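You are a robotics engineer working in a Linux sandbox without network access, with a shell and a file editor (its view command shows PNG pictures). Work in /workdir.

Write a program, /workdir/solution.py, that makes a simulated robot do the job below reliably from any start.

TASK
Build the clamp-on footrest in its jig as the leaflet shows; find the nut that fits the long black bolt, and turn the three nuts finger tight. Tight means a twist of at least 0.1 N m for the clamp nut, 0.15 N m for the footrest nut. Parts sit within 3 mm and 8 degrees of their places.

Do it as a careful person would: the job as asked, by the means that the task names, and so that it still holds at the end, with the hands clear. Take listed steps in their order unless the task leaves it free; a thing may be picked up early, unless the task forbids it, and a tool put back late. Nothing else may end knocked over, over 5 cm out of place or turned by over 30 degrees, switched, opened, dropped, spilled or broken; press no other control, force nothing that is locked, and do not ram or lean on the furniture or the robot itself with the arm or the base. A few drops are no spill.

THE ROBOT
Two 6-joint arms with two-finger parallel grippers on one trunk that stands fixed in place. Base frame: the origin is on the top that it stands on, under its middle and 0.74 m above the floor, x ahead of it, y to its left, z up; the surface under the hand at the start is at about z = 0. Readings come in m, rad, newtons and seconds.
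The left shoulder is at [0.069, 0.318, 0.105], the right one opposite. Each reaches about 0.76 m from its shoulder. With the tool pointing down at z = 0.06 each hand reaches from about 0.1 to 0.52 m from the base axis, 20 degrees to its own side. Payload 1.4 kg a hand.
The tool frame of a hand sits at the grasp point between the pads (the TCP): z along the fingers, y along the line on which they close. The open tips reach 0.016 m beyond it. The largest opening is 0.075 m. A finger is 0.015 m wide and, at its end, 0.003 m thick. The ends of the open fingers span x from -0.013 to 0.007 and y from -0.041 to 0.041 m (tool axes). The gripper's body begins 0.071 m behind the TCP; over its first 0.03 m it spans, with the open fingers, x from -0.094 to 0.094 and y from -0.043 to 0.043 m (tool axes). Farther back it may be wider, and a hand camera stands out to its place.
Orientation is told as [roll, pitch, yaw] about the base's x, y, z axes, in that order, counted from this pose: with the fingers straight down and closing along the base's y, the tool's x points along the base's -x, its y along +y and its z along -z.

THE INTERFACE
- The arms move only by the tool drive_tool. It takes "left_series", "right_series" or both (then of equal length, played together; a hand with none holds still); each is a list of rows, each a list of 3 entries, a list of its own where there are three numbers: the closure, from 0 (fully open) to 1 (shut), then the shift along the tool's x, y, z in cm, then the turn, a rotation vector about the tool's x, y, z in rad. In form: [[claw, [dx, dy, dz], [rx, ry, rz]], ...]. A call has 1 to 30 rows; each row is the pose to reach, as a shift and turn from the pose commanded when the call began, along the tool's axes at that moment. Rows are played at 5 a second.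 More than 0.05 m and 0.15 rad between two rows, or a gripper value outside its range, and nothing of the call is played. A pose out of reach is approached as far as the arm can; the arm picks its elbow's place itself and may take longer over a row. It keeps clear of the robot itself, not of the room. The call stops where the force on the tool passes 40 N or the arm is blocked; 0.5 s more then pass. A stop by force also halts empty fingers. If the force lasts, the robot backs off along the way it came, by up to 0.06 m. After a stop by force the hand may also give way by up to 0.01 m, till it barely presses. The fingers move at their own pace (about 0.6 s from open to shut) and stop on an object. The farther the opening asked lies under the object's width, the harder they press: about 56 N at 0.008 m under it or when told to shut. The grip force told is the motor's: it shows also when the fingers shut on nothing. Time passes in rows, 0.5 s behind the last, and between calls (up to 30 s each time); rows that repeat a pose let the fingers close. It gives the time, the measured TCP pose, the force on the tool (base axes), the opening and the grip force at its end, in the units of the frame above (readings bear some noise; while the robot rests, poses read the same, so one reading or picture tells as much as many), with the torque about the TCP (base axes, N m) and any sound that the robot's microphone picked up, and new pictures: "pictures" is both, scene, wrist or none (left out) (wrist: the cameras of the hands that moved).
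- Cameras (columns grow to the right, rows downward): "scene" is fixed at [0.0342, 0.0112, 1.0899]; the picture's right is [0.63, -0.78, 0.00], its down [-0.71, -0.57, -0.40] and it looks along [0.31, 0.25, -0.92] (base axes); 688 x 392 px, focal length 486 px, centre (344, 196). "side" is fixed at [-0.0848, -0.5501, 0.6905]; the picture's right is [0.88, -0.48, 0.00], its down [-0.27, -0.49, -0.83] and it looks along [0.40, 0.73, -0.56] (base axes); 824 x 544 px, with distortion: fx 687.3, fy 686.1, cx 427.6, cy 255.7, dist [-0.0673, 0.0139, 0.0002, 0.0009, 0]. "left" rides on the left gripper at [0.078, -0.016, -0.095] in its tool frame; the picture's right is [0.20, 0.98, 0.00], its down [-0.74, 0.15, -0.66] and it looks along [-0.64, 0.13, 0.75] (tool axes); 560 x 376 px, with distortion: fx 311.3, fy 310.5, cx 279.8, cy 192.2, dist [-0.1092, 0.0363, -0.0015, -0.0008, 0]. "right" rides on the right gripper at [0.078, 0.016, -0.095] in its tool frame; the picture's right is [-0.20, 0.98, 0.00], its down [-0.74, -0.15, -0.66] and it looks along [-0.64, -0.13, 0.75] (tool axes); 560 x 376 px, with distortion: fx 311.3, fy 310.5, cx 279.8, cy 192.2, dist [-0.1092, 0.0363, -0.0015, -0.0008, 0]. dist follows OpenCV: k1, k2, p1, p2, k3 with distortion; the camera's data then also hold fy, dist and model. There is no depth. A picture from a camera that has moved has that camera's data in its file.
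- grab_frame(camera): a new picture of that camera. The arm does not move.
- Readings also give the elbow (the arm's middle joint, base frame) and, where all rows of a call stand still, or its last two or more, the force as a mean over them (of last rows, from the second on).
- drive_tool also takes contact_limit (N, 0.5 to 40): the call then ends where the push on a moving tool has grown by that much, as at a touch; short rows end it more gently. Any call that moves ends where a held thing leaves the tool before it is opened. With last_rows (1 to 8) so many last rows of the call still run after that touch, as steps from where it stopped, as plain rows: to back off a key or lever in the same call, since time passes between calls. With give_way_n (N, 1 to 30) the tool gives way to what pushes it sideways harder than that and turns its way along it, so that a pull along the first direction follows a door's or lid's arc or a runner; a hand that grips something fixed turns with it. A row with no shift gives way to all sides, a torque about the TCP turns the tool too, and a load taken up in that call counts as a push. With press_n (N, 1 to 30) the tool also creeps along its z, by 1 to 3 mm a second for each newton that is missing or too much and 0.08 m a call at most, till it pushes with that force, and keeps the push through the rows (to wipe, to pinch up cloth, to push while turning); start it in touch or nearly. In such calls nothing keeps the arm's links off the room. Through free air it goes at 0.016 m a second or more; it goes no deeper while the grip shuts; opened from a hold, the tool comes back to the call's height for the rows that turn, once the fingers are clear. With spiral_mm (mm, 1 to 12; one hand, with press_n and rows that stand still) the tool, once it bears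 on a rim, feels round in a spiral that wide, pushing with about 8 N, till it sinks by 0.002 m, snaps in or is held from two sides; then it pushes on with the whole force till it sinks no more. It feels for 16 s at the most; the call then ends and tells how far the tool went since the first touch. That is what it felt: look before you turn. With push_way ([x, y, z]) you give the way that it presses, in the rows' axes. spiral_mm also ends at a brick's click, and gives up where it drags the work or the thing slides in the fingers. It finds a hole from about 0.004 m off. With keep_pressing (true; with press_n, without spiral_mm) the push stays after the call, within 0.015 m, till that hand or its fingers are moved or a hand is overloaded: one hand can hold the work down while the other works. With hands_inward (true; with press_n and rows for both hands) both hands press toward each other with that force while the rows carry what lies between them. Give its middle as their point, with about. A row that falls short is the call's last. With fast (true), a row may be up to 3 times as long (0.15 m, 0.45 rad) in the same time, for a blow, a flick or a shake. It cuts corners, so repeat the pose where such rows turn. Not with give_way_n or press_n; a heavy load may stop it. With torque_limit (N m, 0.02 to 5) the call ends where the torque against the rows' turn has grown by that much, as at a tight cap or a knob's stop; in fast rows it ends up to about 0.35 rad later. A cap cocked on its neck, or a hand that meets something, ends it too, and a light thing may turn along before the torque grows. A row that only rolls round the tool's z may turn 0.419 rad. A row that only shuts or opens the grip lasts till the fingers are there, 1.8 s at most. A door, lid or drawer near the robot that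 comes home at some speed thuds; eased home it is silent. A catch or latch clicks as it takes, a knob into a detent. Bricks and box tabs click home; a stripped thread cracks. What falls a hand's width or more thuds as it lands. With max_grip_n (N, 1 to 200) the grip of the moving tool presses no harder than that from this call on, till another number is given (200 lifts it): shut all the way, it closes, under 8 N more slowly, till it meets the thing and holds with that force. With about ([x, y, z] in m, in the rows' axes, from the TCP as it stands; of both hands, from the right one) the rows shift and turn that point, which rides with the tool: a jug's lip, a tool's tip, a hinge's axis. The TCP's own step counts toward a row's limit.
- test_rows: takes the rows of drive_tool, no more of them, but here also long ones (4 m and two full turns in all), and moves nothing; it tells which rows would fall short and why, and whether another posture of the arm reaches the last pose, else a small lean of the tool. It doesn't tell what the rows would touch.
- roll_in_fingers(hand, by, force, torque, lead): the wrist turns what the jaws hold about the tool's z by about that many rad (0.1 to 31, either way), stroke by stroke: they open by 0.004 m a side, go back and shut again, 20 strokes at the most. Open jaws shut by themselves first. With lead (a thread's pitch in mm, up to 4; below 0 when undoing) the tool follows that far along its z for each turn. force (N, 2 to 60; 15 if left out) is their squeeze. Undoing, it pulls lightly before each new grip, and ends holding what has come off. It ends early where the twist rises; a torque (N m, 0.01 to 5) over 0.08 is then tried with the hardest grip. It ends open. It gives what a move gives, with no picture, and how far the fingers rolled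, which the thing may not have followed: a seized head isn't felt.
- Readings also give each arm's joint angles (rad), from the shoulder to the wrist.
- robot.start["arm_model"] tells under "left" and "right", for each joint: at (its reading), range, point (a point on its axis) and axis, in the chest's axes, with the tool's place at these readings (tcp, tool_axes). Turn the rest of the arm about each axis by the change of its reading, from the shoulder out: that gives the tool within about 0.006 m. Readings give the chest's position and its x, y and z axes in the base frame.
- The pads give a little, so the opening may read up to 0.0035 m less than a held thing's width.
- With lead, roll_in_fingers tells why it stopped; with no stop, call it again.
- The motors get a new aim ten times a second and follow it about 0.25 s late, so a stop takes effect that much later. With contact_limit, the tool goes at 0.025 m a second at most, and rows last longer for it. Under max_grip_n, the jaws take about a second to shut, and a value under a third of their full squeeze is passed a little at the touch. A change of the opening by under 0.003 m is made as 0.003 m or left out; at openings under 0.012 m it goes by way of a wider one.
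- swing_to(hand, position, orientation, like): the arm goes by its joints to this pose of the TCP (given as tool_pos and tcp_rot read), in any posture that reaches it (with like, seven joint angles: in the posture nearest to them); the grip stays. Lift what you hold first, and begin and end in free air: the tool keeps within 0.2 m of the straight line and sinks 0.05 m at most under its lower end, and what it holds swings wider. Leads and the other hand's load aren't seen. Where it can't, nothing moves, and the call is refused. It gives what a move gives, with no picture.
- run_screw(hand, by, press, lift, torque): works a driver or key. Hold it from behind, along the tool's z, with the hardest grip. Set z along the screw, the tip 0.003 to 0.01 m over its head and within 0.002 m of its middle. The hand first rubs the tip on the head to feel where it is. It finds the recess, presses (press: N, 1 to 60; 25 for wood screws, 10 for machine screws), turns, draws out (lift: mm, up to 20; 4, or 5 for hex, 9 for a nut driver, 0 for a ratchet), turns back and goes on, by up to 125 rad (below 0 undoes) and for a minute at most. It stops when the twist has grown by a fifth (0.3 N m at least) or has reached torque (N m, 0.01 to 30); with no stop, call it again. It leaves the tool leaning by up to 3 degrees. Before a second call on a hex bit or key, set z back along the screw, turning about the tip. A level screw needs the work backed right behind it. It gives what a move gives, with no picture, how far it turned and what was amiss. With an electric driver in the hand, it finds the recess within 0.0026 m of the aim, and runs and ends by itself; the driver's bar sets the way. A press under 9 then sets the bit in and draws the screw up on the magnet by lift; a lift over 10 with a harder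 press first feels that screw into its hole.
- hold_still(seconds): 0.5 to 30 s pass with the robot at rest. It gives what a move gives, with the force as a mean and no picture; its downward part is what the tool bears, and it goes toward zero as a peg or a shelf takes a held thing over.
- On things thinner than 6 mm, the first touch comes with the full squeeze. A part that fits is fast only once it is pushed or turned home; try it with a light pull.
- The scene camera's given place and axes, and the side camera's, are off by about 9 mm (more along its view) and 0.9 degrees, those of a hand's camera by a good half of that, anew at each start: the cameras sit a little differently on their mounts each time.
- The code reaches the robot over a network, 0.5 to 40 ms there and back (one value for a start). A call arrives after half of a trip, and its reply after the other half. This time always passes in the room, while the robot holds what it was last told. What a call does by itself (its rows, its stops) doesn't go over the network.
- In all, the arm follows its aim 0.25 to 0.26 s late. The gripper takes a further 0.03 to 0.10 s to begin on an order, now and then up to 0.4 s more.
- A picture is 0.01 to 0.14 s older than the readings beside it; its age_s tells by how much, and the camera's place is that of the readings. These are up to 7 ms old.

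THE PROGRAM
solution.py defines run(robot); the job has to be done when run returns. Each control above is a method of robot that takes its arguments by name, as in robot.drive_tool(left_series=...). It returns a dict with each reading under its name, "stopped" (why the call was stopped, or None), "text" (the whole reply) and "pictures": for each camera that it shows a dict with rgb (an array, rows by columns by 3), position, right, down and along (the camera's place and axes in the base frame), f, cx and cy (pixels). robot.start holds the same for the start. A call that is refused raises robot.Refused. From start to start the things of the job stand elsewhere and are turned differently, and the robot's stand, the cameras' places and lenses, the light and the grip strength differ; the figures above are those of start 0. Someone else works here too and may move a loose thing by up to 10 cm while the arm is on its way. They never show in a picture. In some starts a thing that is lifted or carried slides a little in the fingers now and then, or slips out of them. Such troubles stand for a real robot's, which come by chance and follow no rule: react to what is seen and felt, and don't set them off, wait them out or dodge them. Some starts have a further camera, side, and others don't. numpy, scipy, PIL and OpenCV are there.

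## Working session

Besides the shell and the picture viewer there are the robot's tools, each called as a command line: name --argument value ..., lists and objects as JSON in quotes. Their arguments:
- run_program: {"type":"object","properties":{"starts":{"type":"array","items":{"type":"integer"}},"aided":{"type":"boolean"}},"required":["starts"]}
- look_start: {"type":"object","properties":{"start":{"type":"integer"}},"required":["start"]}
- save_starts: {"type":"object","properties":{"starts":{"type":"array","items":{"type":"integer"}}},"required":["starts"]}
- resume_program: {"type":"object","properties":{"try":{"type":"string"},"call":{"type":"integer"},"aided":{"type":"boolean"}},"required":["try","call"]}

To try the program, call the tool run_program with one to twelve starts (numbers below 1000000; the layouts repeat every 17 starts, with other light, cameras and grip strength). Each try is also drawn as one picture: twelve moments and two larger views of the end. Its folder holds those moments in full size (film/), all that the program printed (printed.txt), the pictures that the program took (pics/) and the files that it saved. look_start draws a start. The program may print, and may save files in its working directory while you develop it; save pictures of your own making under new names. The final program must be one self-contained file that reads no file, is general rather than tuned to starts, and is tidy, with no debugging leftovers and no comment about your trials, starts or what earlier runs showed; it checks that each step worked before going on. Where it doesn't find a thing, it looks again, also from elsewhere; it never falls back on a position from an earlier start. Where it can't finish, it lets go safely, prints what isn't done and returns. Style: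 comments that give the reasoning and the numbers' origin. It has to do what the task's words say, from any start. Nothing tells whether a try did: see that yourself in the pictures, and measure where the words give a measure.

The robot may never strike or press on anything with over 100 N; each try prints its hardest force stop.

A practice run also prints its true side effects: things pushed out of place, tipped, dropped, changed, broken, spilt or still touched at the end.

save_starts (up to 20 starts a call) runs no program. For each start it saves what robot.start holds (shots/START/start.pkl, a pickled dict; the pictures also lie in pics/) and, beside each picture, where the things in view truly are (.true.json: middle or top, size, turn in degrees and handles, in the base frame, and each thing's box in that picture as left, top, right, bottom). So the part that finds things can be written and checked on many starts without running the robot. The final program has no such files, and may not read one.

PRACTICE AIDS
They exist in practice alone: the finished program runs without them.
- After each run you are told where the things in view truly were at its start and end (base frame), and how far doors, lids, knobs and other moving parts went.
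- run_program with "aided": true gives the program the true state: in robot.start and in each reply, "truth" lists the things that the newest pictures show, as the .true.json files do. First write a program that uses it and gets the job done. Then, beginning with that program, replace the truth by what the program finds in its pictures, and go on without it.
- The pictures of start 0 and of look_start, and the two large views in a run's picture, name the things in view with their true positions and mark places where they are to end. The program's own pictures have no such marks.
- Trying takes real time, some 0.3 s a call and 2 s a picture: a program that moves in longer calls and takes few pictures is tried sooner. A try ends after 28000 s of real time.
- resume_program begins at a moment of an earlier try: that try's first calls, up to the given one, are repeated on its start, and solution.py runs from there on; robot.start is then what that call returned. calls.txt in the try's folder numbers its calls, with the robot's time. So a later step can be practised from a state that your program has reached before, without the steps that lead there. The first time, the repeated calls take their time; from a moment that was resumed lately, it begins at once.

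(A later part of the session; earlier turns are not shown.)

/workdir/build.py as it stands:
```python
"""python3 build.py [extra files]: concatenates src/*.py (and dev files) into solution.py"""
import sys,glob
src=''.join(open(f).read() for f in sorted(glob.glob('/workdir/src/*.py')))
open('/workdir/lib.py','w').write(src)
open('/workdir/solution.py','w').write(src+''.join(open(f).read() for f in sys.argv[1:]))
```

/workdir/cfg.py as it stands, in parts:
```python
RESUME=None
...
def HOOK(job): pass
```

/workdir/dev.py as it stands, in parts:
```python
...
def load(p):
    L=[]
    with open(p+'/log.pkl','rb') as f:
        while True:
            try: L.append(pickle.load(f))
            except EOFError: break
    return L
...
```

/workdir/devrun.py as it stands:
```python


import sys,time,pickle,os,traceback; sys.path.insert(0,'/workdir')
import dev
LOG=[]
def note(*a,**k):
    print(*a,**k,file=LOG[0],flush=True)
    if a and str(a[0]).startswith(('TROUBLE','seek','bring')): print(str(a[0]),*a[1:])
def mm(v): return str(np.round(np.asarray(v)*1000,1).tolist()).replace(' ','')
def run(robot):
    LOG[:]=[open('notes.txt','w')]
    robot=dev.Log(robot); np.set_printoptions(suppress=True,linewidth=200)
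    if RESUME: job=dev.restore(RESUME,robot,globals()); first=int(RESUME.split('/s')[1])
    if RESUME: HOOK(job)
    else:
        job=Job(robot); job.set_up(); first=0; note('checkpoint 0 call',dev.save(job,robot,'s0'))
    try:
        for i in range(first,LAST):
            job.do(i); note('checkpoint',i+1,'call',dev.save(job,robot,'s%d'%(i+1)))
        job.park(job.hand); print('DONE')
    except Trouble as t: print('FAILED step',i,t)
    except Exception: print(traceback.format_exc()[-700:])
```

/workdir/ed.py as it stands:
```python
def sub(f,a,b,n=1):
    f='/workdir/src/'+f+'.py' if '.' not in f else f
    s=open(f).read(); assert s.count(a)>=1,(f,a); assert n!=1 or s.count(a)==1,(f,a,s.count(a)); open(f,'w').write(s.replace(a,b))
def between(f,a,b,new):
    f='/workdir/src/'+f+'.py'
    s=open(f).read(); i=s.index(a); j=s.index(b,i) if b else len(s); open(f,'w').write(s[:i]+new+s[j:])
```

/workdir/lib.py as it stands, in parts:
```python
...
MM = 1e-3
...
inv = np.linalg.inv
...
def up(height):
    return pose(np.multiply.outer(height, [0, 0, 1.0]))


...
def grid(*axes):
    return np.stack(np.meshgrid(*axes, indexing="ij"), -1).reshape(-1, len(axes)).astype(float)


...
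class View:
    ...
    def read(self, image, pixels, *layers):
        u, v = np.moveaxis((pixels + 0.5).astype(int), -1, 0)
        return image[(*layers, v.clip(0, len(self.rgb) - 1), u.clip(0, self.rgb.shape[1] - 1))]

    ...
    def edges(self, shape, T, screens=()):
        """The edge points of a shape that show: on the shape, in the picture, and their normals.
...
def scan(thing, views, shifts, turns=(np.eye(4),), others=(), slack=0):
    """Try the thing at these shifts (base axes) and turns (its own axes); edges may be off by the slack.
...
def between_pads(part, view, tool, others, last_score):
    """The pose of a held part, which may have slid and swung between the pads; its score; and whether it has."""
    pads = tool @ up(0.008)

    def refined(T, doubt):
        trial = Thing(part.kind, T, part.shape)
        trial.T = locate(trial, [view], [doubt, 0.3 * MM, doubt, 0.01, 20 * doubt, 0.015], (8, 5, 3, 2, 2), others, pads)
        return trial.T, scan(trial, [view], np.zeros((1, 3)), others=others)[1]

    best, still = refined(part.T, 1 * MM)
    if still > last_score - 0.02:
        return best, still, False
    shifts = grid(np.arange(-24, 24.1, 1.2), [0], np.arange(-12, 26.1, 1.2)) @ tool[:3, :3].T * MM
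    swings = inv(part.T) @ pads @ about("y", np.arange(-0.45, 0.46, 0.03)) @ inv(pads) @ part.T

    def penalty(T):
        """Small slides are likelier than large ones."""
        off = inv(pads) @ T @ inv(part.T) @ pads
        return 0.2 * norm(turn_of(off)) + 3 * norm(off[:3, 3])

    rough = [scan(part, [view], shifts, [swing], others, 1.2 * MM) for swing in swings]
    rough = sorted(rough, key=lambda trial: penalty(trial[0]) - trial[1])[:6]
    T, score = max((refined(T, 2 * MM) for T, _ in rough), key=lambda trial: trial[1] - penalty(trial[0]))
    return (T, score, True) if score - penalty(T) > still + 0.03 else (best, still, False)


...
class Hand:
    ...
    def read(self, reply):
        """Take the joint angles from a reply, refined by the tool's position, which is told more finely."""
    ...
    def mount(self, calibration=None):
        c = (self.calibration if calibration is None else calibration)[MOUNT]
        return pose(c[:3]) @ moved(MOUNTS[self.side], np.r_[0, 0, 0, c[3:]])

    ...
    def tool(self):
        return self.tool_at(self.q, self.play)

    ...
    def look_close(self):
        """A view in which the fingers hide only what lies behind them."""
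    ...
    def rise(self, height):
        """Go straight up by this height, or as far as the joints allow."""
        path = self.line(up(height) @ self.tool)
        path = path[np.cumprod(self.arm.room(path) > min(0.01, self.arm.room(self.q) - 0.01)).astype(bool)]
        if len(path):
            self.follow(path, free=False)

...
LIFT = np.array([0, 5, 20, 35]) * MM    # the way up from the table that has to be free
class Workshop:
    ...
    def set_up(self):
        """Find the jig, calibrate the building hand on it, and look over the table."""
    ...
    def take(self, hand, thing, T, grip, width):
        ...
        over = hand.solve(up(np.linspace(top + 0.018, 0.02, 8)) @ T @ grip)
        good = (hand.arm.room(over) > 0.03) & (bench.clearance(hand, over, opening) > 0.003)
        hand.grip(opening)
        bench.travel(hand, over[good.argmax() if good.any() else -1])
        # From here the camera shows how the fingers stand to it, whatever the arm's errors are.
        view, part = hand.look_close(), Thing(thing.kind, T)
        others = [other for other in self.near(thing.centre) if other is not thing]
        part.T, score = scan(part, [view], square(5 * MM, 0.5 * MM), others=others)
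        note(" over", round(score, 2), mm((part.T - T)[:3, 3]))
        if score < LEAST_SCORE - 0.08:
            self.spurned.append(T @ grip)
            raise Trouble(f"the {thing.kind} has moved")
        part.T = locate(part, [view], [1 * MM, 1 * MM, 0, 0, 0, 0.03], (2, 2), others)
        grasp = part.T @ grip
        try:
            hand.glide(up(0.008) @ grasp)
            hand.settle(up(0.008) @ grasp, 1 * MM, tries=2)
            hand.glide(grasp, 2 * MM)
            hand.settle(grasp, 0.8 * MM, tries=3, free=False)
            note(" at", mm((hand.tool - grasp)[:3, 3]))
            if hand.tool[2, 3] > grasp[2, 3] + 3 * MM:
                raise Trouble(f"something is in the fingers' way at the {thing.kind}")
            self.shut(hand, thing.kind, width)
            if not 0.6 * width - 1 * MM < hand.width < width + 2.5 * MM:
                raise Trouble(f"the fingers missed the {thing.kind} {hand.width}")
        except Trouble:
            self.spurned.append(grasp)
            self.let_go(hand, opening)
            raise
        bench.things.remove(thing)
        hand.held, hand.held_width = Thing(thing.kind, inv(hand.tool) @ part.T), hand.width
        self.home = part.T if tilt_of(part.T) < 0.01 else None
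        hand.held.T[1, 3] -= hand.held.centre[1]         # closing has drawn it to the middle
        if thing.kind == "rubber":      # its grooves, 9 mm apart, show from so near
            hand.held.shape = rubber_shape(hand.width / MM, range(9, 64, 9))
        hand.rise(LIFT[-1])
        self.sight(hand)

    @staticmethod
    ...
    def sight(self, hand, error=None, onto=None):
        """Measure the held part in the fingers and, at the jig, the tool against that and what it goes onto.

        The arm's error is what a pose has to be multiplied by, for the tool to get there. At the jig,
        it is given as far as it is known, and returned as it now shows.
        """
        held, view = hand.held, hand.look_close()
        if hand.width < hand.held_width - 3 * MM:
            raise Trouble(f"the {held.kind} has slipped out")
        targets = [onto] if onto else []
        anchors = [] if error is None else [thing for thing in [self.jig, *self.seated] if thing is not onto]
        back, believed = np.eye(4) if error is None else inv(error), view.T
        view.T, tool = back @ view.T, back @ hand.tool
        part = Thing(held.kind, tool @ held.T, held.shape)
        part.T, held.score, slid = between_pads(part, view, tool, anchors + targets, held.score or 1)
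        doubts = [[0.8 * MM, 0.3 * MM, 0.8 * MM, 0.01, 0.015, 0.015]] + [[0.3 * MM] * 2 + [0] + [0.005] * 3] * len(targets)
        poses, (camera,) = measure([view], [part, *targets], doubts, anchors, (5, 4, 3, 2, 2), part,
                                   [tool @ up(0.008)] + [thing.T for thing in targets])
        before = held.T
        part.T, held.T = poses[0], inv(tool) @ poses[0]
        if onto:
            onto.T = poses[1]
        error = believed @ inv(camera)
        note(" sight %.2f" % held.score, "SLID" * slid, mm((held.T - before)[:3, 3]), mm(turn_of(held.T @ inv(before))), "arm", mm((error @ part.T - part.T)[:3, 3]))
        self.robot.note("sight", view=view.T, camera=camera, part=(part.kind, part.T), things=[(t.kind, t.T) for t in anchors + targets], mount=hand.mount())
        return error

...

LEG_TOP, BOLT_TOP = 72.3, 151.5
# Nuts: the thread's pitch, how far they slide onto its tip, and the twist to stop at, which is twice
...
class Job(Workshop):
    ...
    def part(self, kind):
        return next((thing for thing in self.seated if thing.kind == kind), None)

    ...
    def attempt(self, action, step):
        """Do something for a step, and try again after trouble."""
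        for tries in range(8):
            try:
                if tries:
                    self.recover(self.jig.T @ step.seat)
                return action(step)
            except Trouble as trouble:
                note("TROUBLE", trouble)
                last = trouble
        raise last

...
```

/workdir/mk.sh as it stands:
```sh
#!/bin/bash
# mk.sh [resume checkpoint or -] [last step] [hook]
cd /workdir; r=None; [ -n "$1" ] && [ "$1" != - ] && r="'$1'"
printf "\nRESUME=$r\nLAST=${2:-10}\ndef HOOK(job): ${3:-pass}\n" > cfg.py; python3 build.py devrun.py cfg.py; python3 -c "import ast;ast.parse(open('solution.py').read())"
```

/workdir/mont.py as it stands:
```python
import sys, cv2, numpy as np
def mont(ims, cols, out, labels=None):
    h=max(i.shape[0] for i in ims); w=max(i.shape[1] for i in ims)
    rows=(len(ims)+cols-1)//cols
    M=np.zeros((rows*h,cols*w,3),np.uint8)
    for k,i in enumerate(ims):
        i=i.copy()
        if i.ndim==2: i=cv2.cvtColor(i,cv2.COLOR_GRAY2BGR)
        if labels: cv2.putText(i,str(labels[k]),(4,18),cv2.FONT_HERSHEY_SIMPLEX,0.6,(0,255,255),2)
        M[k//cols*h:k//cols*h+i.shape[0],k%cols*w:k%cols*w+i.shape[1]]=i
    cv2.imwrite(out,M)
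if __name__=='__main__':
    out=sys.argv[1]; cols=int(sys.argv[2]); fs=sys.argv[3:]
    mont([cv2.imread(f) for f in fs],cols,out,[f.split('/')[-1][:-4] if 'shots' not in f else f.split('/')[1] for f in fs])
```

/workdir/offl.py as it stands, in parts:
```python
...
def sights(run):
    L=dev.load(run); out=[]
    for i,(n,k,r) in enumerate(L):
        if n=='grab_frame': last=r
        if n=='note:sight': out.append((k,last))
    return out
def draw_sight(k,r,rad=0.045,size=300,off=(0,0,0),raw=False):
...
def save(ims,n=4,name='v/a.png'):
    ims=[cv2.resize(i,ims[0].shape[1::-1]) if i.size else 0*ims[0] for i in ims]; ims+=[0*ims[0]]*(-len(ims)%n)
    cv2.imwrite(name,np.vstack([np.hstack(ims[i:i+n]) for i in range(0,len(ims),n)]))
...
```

```bash
cd /workdir; sed -n 1,45p runs/017_start27/notes.txt | cut -c1-200; echo ......; grep -n -A70 "checkpoint 7" runs/017_start25/notes.txt | grep -v "sight\|miss" | cut -c1-200
```

```text
checkpoint 0 call 61
inspect bolt 3 [0.75] bolt [266.9,296.3,-0.0] 0.0
bolt plan 0.00 pitch -0.1 [-2.5,-0.7,60.0]
 over 0.77 [-1.0,-0.5,0.0]
 at [0.5,0.1,-0.1]
 sight 0.69 SLID [3.7,0.3,21.1] [-2.7,-18.7,5.3] arm [0.0,0.0,0.0]
 sight 0.64  [0.2,0.1,-0.1] [-1.2,3.7,4.2] arm [1.4,1.9,-0.4]
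 sight 0.66  [0.2,-0.1,-0.1] [1.9,2.3,2.3] arm [1.6,1.1,0.3]
  miss [-1.8,-0.1,-0.1]
 sight 0.66 SLID [-2.2,0.6,4.7] [-10.3,-43.7,2.0] arm [0.7,0.6,0.3]
  miss [-2.3,0.7,4.2]
 sight 0.59  [-0.1,0.0,0.0] [-0.6,-1.0,2.1] arm [1.0,1.6,0.1]
  miss [-0.2,1.9,-0.5]
 sight 0.64 SLID [-2.0,0.5,3.7] [-7.1,-32.4,3.8] arm [1.6,1.6,0.6]
  miss [-1.5,1.0,4.4]
 sight 0.65  [-0.1,0.0,0.1] [-1.0,-3.3,4.2] arm [1.0,2.2,0.8]
  miss [-2.2,0.6,3.6]
 sight 0.69  [0.7,-0.2,0.2] [1.2,4.7,-0.4] arm [0.4,1.6,1.0]
  in True [0.0,0.0,0.0] [-1.2,-0.0,2.8]
 sight 0.71  [0.8,-0.2,0.2] [0.5,4.5,-0.6] arm [0.1,1.0,1.2]
 down [-0.1,0.8,-1.5] [-1.3,6.2,-0.9] [4.1, -4.0, 2.0]
 seated 0.03 [-2.8,1.1,3.7] bol 0.03 [-0.4,3.0,3.7]0
TROUBLE not seated bolt 0.03 True 0.0
checkpoint 1 call 115
inspect U-bolt 3 [0.5] U-bolt [181.6,232.9,3.0] 0.0
U-bolt plan 0.00 pitch -0.1 [-0.0,-2.6,59.0]
 over 0.57 [1.5,-0.5,0.0]
 at [-0.1,0.1,0.3]
 sight 0.52  [-0.3,0.3,-0.5] [-0.3,-2.5,-0.4] arm [-0.0,0.0,0.0]
 sight 0.66  [0.1,0.0,-0.5] [0.2,-3.8,3.2] arm [0.1,1.4,-0.1]
 sight 0.67  [0.2,-0.1,-0.3] [0.8,1.7,1.9] arm [0.3,1.9,0.0]
  miss [0.7,0.9,-0.1]
 sight 0.69  [0.0,0.0,-0.1] [0.4,-0.4,1.4] arm [0.4,1.9,-0.0]
  miss [1.2,-0.8,1.6]
 sight 0.68  [-0.0,-0.0,-0.1] [-0.4,-0.5,-0.4] arm [0.3,1.6,-0.1]
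  miss [-0.7,-0.0,-0.7]
 sight 0.70  [0.0,-0.0,0.1] [0.9,1.4,2.3] arm [-0.3,1.4,-0.4]
  in True [0.0,0.0,0.0] [-0.5,0.1,1.3]
 sight 0.66  [-0.1,-0.1,0.1] [1.2,-0.6,-2.7] arm [-0.6,1.2,-0.3]
 down [0.3,0.8,0.1] [4.0,-3.5,2.6] [0.9, 0.2, 2.7]
 seated 0.63 [0.2,0.4,0.0] bol -0.05 [-0.0,0.1,-0.3]0 U-b 0.63 [-0.2,-0.4,0.0]0
checkpoint 2 call 159
inspect tube 3 [0.82] tube [69.8,104.7,14.0] 0.0
tube plan 0.11 pitch -0.1 [19.5,0.0,9.0]
 over 0.11 [0.0,-5.0,0.0]
......
156:checkpoint 7 call 599
157-inspect rubber 3 [0.83] rubber [465.2,383.5,-0.0] 0.0
158-rubber plan 0.09 pitch -0.4 [-4.0,0.0,35.7]
159- over 0.81 [2.0,-0.5,0.0]
160- at [-0.4,0.9,0.1]
166-  in True [0.0,0.0,0.0] [-0.9,0.2,1.2]
168- down [-0.7,-0.1,0.9] [4.8,-8.6,-9.3] [0.7, -0.4, 2.1]
169- seated 0.72 [0.5,-0.7,-0.3] bol 0.44 [-0.1,0.2,0.1]0 U-b 0.04 [0.1,-0.2,0.1]0 tub 0.79 [0.7,-0.2,-0.3]0 sad 0.73 [-0.1,-0.1,-0.3]0 bra 0.78 [0.2,0.1,-0.4]0 cla 0.62 [0.5,-0.7,-0.8]0 cla 0.56 [0.3
170-checkpoint 8 call 645
171-inspect washer 3 [0.88 0.33 0.4  0.36] washer [477.3,-14.6,-0.0] 0.0
172-washer plan 0.39 pitch -0.4 [-2.0,0.0,16.0]
173- over 0.8 [0.5,-0.5,0.0]
174- at [2.0,-1.2,3.9]
175-TROUBLE something is in the fingers' way at the washer
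176-inspect washer 3 [0.9  0.34 0.35 0.35] washer [476.9,-14.3,-0.0] 0.0
177-TROUBLE the jig's edges do not fit
178-inspect washer 3 [0.89 0.35 0.38 0.36] washer [477.0,-14.5,-0.0] 0.0
179-washer plan 0.39 pitch -0.4 [-2.0,0.0,16.0]
180- over 0.81 [-1.0,-2.5,0.0]
181- at [-1.4,1.0,3.0]
182-TROUBLE something is in the fingers' way at the washer
183-inspect washer 3 [0.85 0.32 0.35 0.35] washer [478.8,-13.8,-0.0] 0.0
184-inspect washer 3 [0.84 0.36 0.37 0.33] washer [474.6,-15.4,0.0] 0.0
185-bring right washer 0.34 lean 0.30
186- over 0.74 [2.0,-0.5,0.0]
187- at [0.6,0.4,0.4]
189-put down washer [160.1,3.4,0.0] 0.0
191-inspect washer 3 [0.86 0.34 0.37 0.34] washer [157.3,8.0,0.0] 0.0
192-washer plan 0.39 pitch -0.4 [-2.0,0.0,16.0]
193- over 0.55 [5.0,-5.0,0.0]
194- at [-0.3,-0.1,4.6]
195-TROUBLE something is in the fingers' way at the washer
196-inspect washer 3 [0.9  0.37 0.39 0.36] washer [157.3,7.8,4.2] 0.1
197-puck 0.39 [-193.0,-117.5]
198-washer plan 0.39 pitch -0.4 [-2.0,0.0,16.0]
199- over 0.77 [-0.5,-1.5,0.0]
200- at [-0.4,-0.6,0.9]
207-  caught [0.9,0.9,4.5] 0 [2.8, -1.8, 5.0]
209-  in True [0.0,0.0,0.0] [-1.4,1.1,-2.4]
211- down [0.8,1.1,1.3] [-9.0,-63.7,9.6] [-3.8, 2.8, -3.5]
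212- seated 0.82 [-0.1,1.1,-0.1] bol 0.59 [-0.0,-0.2,0.2]0 U-b 0.59 [0.1,0.0,0.1]0 tub 0.84 [0.5,-0.5,0.4]0 sad 0.77 [-0.2,-0.1,-0.1]0 bra 0.81 [0.2,0.3,-0.3]0 cla 0.67 [0.6,-0.5,-1.0]0 cla 0.58 [0.4,
213-checkpoint 9 call 846
214-inspect footrest nut 3 [0.39 0.69 0.49 0.58] footrest nut [483.3,129.8,-0.0] 0.0
215-footrest nut plan 0.09 pitch -0.4 [-3.9,0.0,20.2]
216- over 0.68 [-2.0,-1.5,0.0]
217- at [-0.3,0.3,0.5]
225-  in True [0.0,0.0,0.0] [1.3,-0.4,-1.2]
226- nut on [-1.1,-44.5,148.3,1000.0] 14
```

View /workdir/runs/017_start27/film.png

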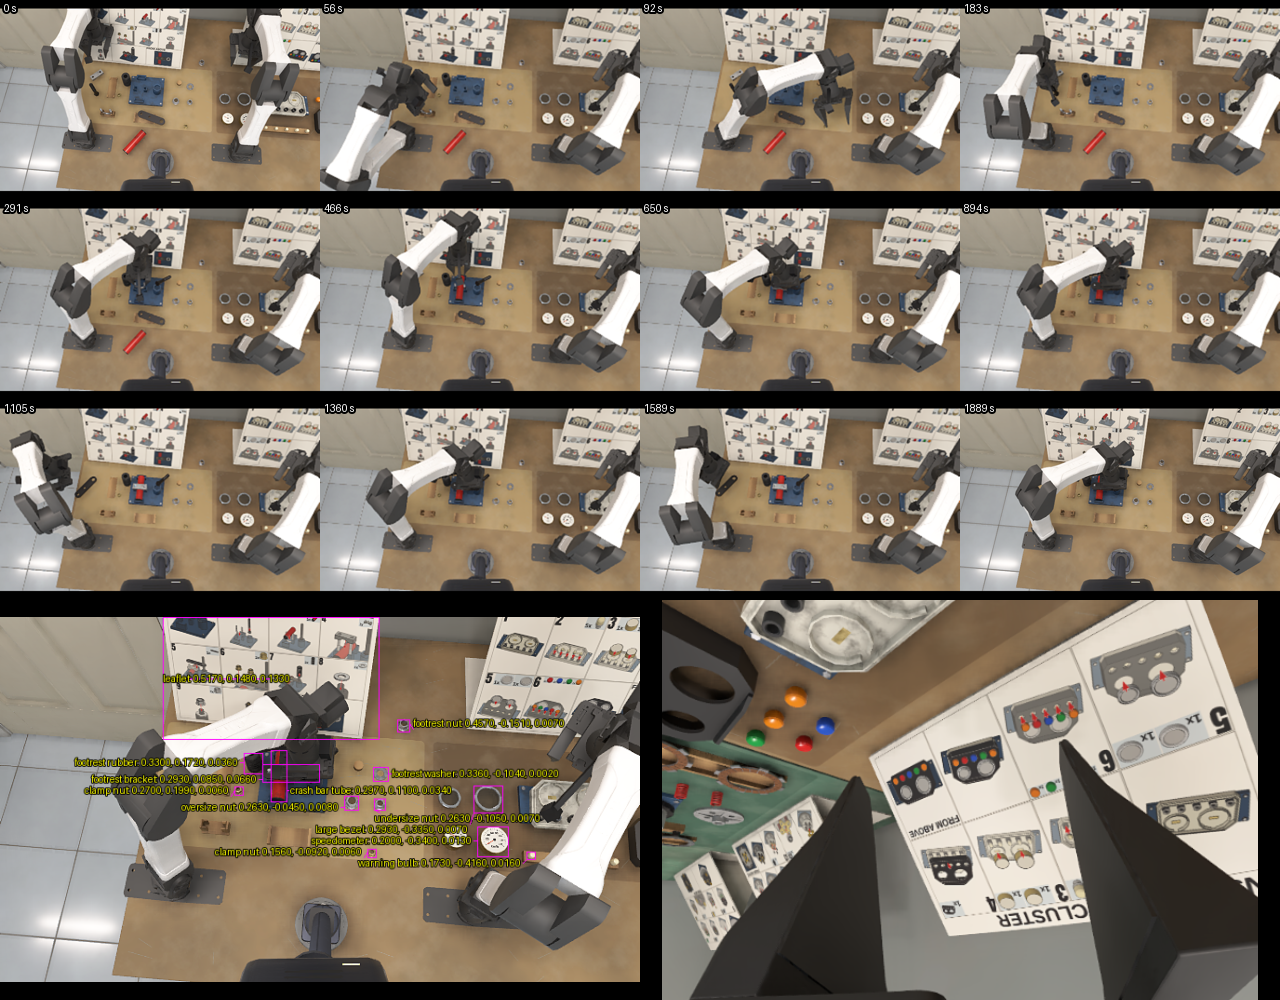

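```bash
cd /workdir; cat > t11.py <<'E'
from offl import *
run=sys.argv[1]; S=sights('runs/'+run); idx=eval(sys.argv[2]); rad=float(sys.argv[3]); off=eval(sys.argv[4]) if len(sys.argv)>4 else (0,0,0)
ims=[]
for i in idx:
    k,r=S[i]; im=draw_sight(k,r,rad,300,off,raw=len(sys.argv)>5).copy(); cv2.putText(im,str(i),(3,14),0,0.5,(255,255,255)); ims.append(im)
save(ims)
E
python3 t11.py 017_start27 "[0,1,2,3,4,5,7,8]" 0.07 "(0,0,.04)"
```

```text
(no output)
```

View /workdir/v/a.png

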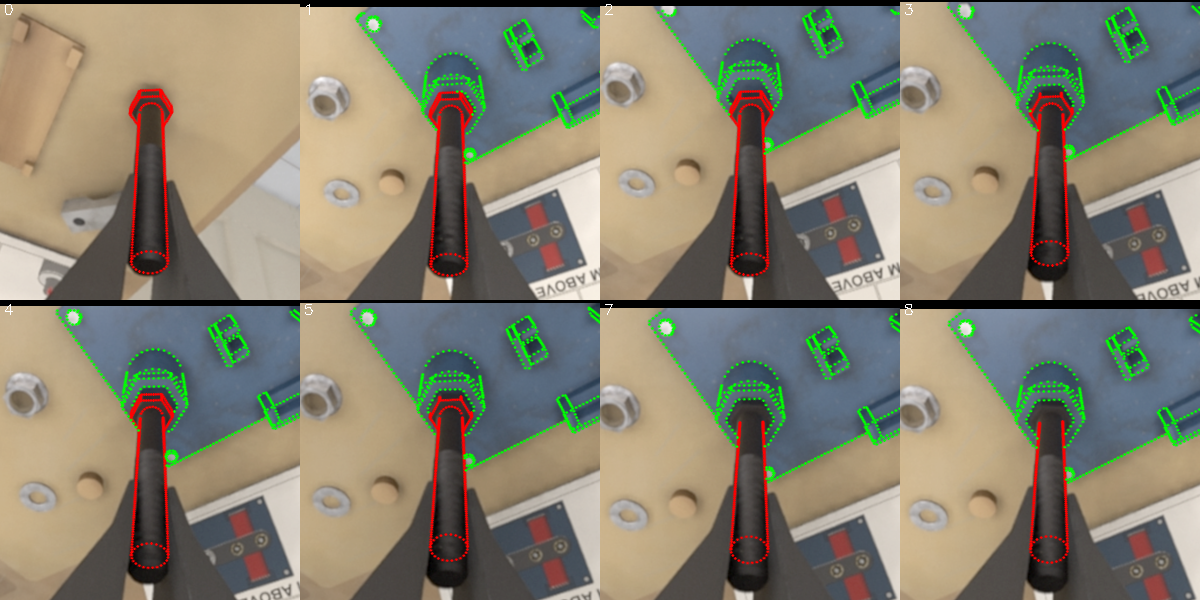

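```bash
cd /workdir; head -50 t9.py; echo ....; grep -n -A40 "checkpoint 6" runs/017_start28/notes.txt | cut -c1-200 | head -42; grep -h "SLID" runs/017*/notes.txt | cut -c1-70 | awk '{print $2,$4,$5}' | tr '\n' ';'
```

```text
exec(open('t4.py').read().split("for l in list")[0])
lib.Hand.allowed=lambda s,q: True
for l,k,w,zs in ((5,'footrest nut',22,[4.5]),(9,'bolt',12,[88]),(13,'footrest nut',22,[4.5]),(15,'bolt',12,[75,88,95]),(15,'bolt',22,[1]),(0,'clamp nut',15,[4])):
    R=Fake(start(l)); job=Job(R); hs=job.hands; B=job.bench; h=hs[0]; hs[1].q=np.array([-0.5,-0.3,1.75,1.2,PI/2,0]); h.q=np.array([0,-0.3,1.75,1.2,PI/2,0])
    T,J=truth(l); jig=pose(J); TT=true_things('start%d'%l,jig); job.jig=Thing('jig',jig,JIG); B.leaflets=[]
    B.things=[job.jig]+TT; t=min([t for t in TT if t.kind==k],key=lambda t:norm(t.centre[:2]-h.arm.base)); t.T[2,3]=0
    print(l,k,'rel',(t.centre[:2]-h.arm.base)*1000)
    for off in (0,12,(75-w)/2-4):
        G,W,C=leaning_grips([(about('z',a)@pose((0,s*off*MM,z*MM)),0,0) for a in np.arange(0,2*PI,PI/18) for s in (-1,1) for z in zs],.008)
        tools=t.T@G; q=h.solve(tools); ok=h.arm.room(q)>.03; q=q[ok]; tools=tools[ok]; g=h.own_gap(q)
        og=lib.Hand.own_gap; lib.Hand.own_gap=lambda s,q:np.ones(len(q)); c=B.clearance(h,q,min(.075,(w+2*off+10)*MM)); lib.Hand.own_gap=og
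        g[c<0]=-1; i=g.argmax(); print('    off',off,'gap %.1f'%(g[i]*1000),q[i],'lean %.1f'%tilt_of(tools[i]@DOWN),'closing %.0f'%np.degrees(yaw_of(tools[i]@DOWN)),(tools[i][:3,3]-np.r_[h.arm.base,0])*1000)
....
119:checkpoint 6 call 366
120-inspect clamp nut 3 [0.45] clamp nut [285.6,-142.9,0.0] 0.0
121-clamp nut plan 0.04 pitch -0.3 [-3.1,0.0,19.6]
122- over 0.46 [0.0,0.0,0.0]
123- at [-0.0,-0.0,0.8]
124-  flange 0.0162
125- sight 0.41 SLID [-5.3,-0.0,0.6] [0.3,-108.9,-0.9] arm [0.0,-0.0,0.0]
126- sight 0.40  [0.2,0.0,0.1] [1.3,1.2,-2.6] arm [0.3,2.1,0.4]
127- sight 0.40  [0.0,0.0,0.0] [1.0,1.0,-1.9] arm [0.4,2.7,0.4]
128-  miss [-0.7,-0.2,1.2]
129- sight 0.48 SLID [0.4,-0.2,-0.3] [2.2,26.5,-2.3] arm [-0.0,1.1,0.3]
130-  miss [-0.5,-1.1,0.1]
131- sight 0.48 SLID [2.4,0.1,-2.7] [-0.8,44.4,-0.0] arm [-0.1,0.9,-0.1]
132-  miss [3.2,-0.0,-1.2]
133- sight 0.50  [0.1,0.2,-0.2] [-2.0,4.9,0.6] arm [0.7,2.3,0.5]
134-  miss [1.0,1.1,-1.0]
135- sight 0.49 SLID [-2.9,-0.0,3.6] [2.1,-32.7,-3.9] arm [1.2,2.1,0.1]
136-  miss [-4.9,-0.1,1.0]
137- sight 0.46  [0.0,-0.0,0.1] [1.7,-0.5,-2.2] arm [1.0,0.6,-0.5]
138-  in True [0.0,0.0,0.0] [-2.2,-0.8,0.5]
139- nut on [2.6,47.7,68.7,1000.0] 18
140- seated 0.17 [-0.3,-4.2,-4.5] bol 0.65 [0.0,-0.3,-0.2]0 U-b 0.50 [0.2,-0.3,0.0]0 tub 0.78 [0.6,0.6,0.1]0 sad 0.83 [0.4,0.0,-0.4]0 bra 0.74 [-0.1,0.4,-0.4]0 cla 0.64 [-0.0,0.6,6.2]0 cla 0.17 [-3.5,
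141-TROUBLE not seated clamp nut 0.17 False 0.0
142- strokes pitch -0.5 [6.46 4.01]
143-  T 2.20 z67.7 w11.9/11.9 m0.07  T 2.10 z67.3 w11.9/11.9 m0.08  T 2.10 z66.9 w11.9/11.9 m0.08  T 2.09 z66.5 w11.9/11.9 m0.10  T 2.09 z66.1 w12.2/11.9 m0.04  T 2.09 z65.6 w11.9/11.9 m0.04  T 2.10 z
144- seated 0.67 [0.2,0.6,0.4] bol 0.69 [-0.2,-0.6,0.0]0 U-b 0.04 [-0.1,-0.0,0.0]0 tub 0.84 [0.4,0.0,0.0]0 sad 0.40 [-0.0,1.0,-0.9]0 bra 0.71 [0.2,0.2,0.0]0 cla 0.67 [0.5,0.4,1.1]0 cla 0.11 [-0.4,-0.4
145- strokes pitch -0.2 [7.25 4.01]
146-TROUBLE the clamp nut is not on its thread
147- strokes pitch -0.6 [6.46 4.1 ]
148-  T 1.51 z62.8 w11.9/11.9 m0.04  T 0.65 z62.6 w11.9/11.9 m0.08
149- seated 0.59 [-0.6,0.2,0.4] bol 0.63 [-0.0,0.2,-0.0]0 U-b 0.02 [0.0,0.1,-0.1]0 tub 0.84 [0.2,0.1,-0.0]0 sad 0.38 [-0.0,0.2,-0.4]0 bra 0.57 [-0.1,-0.0,0.2]0 cla 0.59 [-0.3,0.5,1.0]0 cla 0.12 [0.7,-
150- strokes pitch -0.2 [7.25 4.01]
151-TROUBLE the clamp nut is not on its thread
152- strokes pitch -0.6 [6.46 4.1 ]
153-  T 1.44 z62.7 w11.9/11.9 m0.08  T 0.40 z62.6 w11.9/11.9 m0.08
154- seated 0.51 [0.2,0.5,-1.2] bol 0.48 [-0.1,0.1,-0.4]0 U-b -0.03 [-0.2,-0.1,0.1]0 tub 0.79 [0.1,0.4,-0.1]0 sad 0.67 [0.6,-0.2,-0.0]0 bra 0.56 [-0.2,0.3,-0.2]0 cla 0.51 [0.4,0.3,-0.6]0 cla 0.09 [-0.
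155- strokes pitch -0.2 [7.25 4.01]
156-TROUBLE the clamp nut is not on its thread
157- strokes pitch -0.5 [6.37 4.01]
158-
159- seated 0.58 [0.1,0.7,-0.1] bol 0.66 [0.0,-1.0,-0.6]0 U-b 0.04 [-0.1,-0.2,0.0]0 tub 0.80 [0.2,0.1,0.1]0 sad 0.64 [0.6,-0.2,0.3]0 bra 0.69 [0.0,0.7,-0.5]0 cla 0.58 [0.4,0.5,-0.7]0 cla 0.11 [-0.4,-0
0.61 [-0.0,0.0,-0.2] [-2.7,-10.2,-3.1];0.77 [0.2,-0.0,-0.2] [-1.5,1.3,-1.2];0.45 [-2.9,0.2,-2.9] [-0.4,-8.9,-1.3];0.37 [-0.8,0.2,1.0] [-0.7,-21.8,1.0];0.54 [4.4,0.2,-3.0] [-2.6,-46.0,5.8];0.49 [1.0,0.1,-0.9] [3.9,28.1,-2.4];0.59 [-1.3,0.1,2.3] [-2.9,-19.5,2.6];0.71 [-0.8,0.0,0.9] [1.4,-144.3,-1.1];0.78 [0.7,-0.3,-1.3] [4.3,-58.8,-3.1];0.56 [-0.1,0.0,1.1] [0.4,-5.7,1.2];0.69 [3.7,0.3,21.1] [-2.7,-18.7,5.3];0.66 [-2.2,0.6,4.7] [-10.3,-43.7,2.0];0.64 [-2.0,0.5,3.7] [-7.1,-32.4,3.8];0.80 [0.3,-0.4,3.2] [1.0,-104.9,-2.9];0.86 [2.3,0.1,-0.9] [0.5,24.0,-2.7];0.75 [0.1,0.2,-0.0] [-5.4,2.3,-3.5];0.70 [-0.3,-0.0,-0.0] [-3.8,-98.6,5.3];0.72 [-0.5,0.1,0.2] [-7.0,-96.7,2.7];0.73 [-0.1,-0.1,-0.4] [-2.2,-96.9,-1.3];0.77 [-0.2,0.1,0.4] [-4.5,-122.5,4.3];0.67 [-0.3,-0.0,0.3] [-4.4,-126.3,-1.7];0.67 [-0.3,-0.0,0.4] [-0.5,-102.3,4.2];0.73 [-0.2,0.1,0.3] [-5.2,-124.7,4.0];0.72 [-0.4,0.0,0.4] [-6.4,-126.4,0.6];0.74 [-0.2,0.1,0.5] [-5.1,-133.0,3.5];0.72 [-0.4,-0.0,0.4] [-4.6,-130.5,0.9];0.73 [0.1,0.1,-0.0] [-0.5,2.7,-1.0];0.75 [-0.1,-0.0,0.1] [-6.1,-109.8,1.7];0.74 [-0.3,0.0,0.2] [-6.6,-110.6,1.3];0.75 [-0.3,0.0,0.3] [-3.8,-113.9,4.5];0.75 [-0.3,0.0,0.4] [-5.9,-109.5,0.5];0.71 [-0.2,-0.0,-0.0] [-3.1,-106.0,2.0];0.77 [-0.1,0.1,0.5] [-6.3,-116.5,1.4];0.76 [-0.3,0.0,0.4] [-5.4,-117.8,0.7];0.74 [-0.2,0.1,0.5] [-6.5,-119.1,3.2];0.75 [-0.3,0.0,0.3] [-5.9,-123.0,1.5];0.73 [0.4,0.7,-1.3] [-15.4,-41.2,0.6];0.81 [1.8,-0.2,0.9] [-1.2,68.7,-11.7];0.65 [1.0,0.1,-0.7] [0.5,-2.7,1.7];0.76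 [-0.0,0.0,0.0] [-0.9,-0.0,-0.1];0.48 [6.7,0.4,-5.5] [2.1,51.2,9.2];0.41 [-5.3,-0.0,0.6] [0.3,-108.9,-0.9];0.48 [0.4,-0.2,-0.3] [2.2,26.5,-2.3];0.48 [2.4,0.1,-2.7] [-0.8,44.4,-0.0];0.49 [-2.9,-0.0,3.6] [2.1,-32.7,-3.9];
```

```bash
cd /workdir; python3 - <<'E'
from offl import *
for run in ('017_start25','017_start28'):
    S=sights('runs/'+run); print([(i,k['part'][0][:5]) for i,(k,r) in enumerate(S) if not k['things']])
S=sights('runs/017_start28'); i0=[i for i,(k,r) in enumerate(S) if not k['things']][-1]
ims=[draw_sight(k,r,0.022,300,(0,0,.005),raw) for raw in (0,1) for k,r in [S[i] for i in (i0,i0+2,i0+4,i0+7)]]
save(ims)
E
```

```text
[(0, 'bolt'), (8, 'U-bol'), (14, 'tube'), (21, 'saddl'), (26, 'brack'), (37, 'clamp'), (44, 'clamp'), (49, 'rubbe'), (54, 'washe'), (55, 'washe'), (56, 'washe'), (62, 'footr')]
[(0, 'bolt'), (6, 'U-bol'), (13, 'tube'), (20, 'saddl'), (27, 'brack'), (38, 'clamp'), (42, 'clamp')]
```

View /workdir/v/a.png

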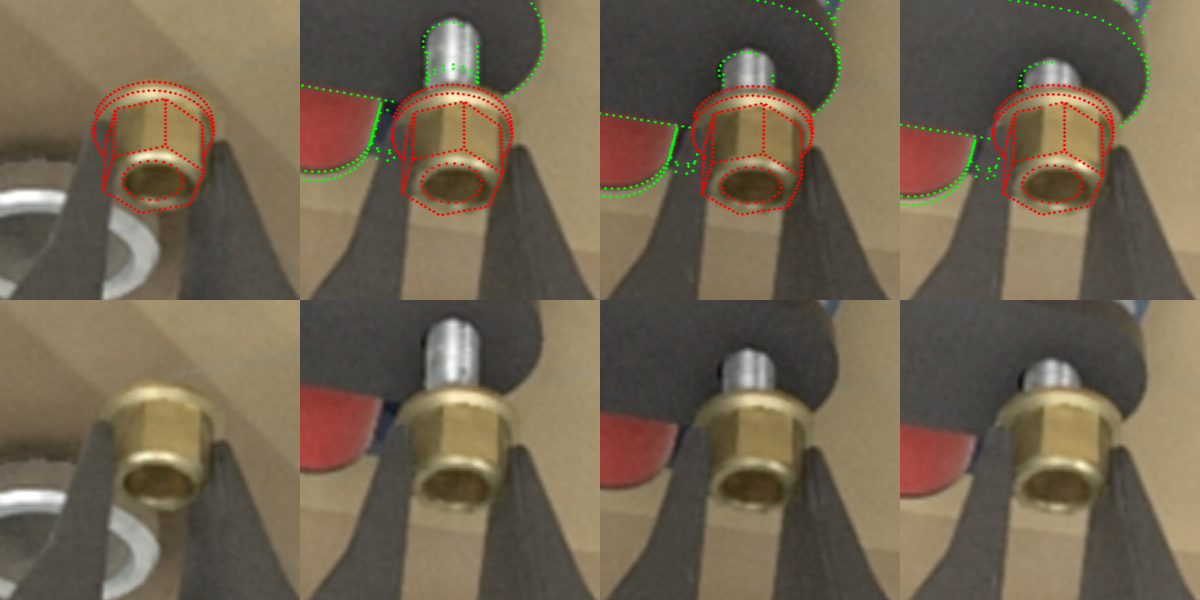

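```bash
cd /workdir; python3 - <<'E'
from ed import *
sub('j_work','''        self.robot.note("sight", view=view.T,''','''        self.robot.note("sight", before=before, believed=believed, width=view.width, score=held.score, slid=slid, onto=bool(onto), view=view.T,''')
sub('j_work','''            if hand.tool[2, 3] > grasp[2, 3] + 3 * MM:
''','''            self.robot.note("pre", view=hand.look_close().T, part=(part.kind, part.T), tool=hand.tool, grasp=grasp, mount=hand.mount(), width=hand.width)
            if hand.tool[2, 3] > grasp[2, 3] + (6 if thing.kind == "washer" else 3) * MM:
''')
sub('j_work','''        hand.rise(LIFT[-1])
        self.sight(hand)
''','''        self.robot.note("post", view=hand.look_close().T, part=(part.kind, part.T), tool=hand.tool, held=hand.held.T.copy(), mount=hand.mount(), width=hand.width)
        hand.rise(LIFT[-1])
        self.sight(hand)
''')
sub('j_work','''        note(" over", round(score, 2), mm((part.T - T)[:3, 3]))
''','''        note(" over", round(score, 2), mm((part.T - T)[:3, 3]))
        self.robot.note("over", view=view.T, part=(part.kind, part.T), T=T, tool=hand.tool, mount=hand.mount(), width=hand.width)
''')
sub('devrun.py','''    if RESUME: HOOK(job)
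    else:
        job=Job(robot); job.set_up(); first=0; note('checkpoint 0 call',dev.save(job,robot,'s0'))
''','''    else:
        job=Job(robot); job.set_up(); first=0; note('checkpoint 0 call',dev.save(job,robot,'s0'))
    HOOK(job)
''') if 0 else None
s=open('devrun.py').read().replace('''    if RESUME: HOOK(job)
    else:
        job=Job(robot); job.set_up(); first=0; note('checkpoint 0 call',dev.save(job,robot,'s0'))
''','''    else:
        job=Job(robot); job.set_up(); first=0; note('checkpoint 0 call',dev.save(job,robot,'s0'))
    HOOK(job)
'''); open('devrun.py','w').write(s)
between('d_view','    shifts = grid(np.arange(-24','    swings =','''    # It slides up or down only: along the line of sight, one picture could not tell a slide from chance.
    shifts = grid(np.arange(-2.4, 2.5, 1.2), [0], [0]) @ tool[:3, :3].T * MM
    shifts = (shifts + np.outer(np.arange(-26, 12.1, 1.2), (0, 0, MM))[:, None]).reshape(-1, 3)
''')
sub('d_view','''        return trial.T, scan(trial, [view], np.zeros((1, 3)), others=others)[1]
''','''        # A pose is no likelier for hiding edges behind other things.
        shown = [len(view.edges(part.shape, camera @ T, [(other.shape, camera @ other.T) for other in others])[0])
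                 for T in (trial.T, part.T)]
        return trial.T, scan(trial, [view], np.zeros((1, 3)), others=others)[1] * min(shown[0] / max(shown[1], 1), 1)
''')
sub('d_view','''    pads = tool @ up(0.008)

    def refined''','''    pads, camera = tool @ up(0.008), inv(view.T)

    def refined''')
sub('k_job','''        for tries in range(8):''','''        for tries in range(TRIES):''')
sub('k_job','''LEG_TOP, BOLT_TOP =''','''TRIES = 3
LEG_TOP, BOLT_TOP =''')
E
./mk.sh - 10 "Job.tighten=lambda s,st:None"; python3 - <<'E'
import json
print(json.load(open('/workdir/shots/3/pics/000_scene.true.json'))['things'][:2])
E
```

```text
[{'name': 'clamp u-bolt', 'centre': [0.233, 0.385, 0.033], 'size': [0.046, 0.008, 0.061], 'yaw': -90.0, 'tilt': 0, 'foot_top_z': [0.003, 0.064], 'box': [219, 191, 242, 211]}, {'name': 'long black footrest bolt', 'centre': [0.197, 0.475, 0.053], 'size': [0.019, 0.022, 0.105], 'yaw': -104.0, 'tilt': 0, 'foot_top_z': [0.0, 0.105], 'box': [173, 179, 195, 207]}]
```

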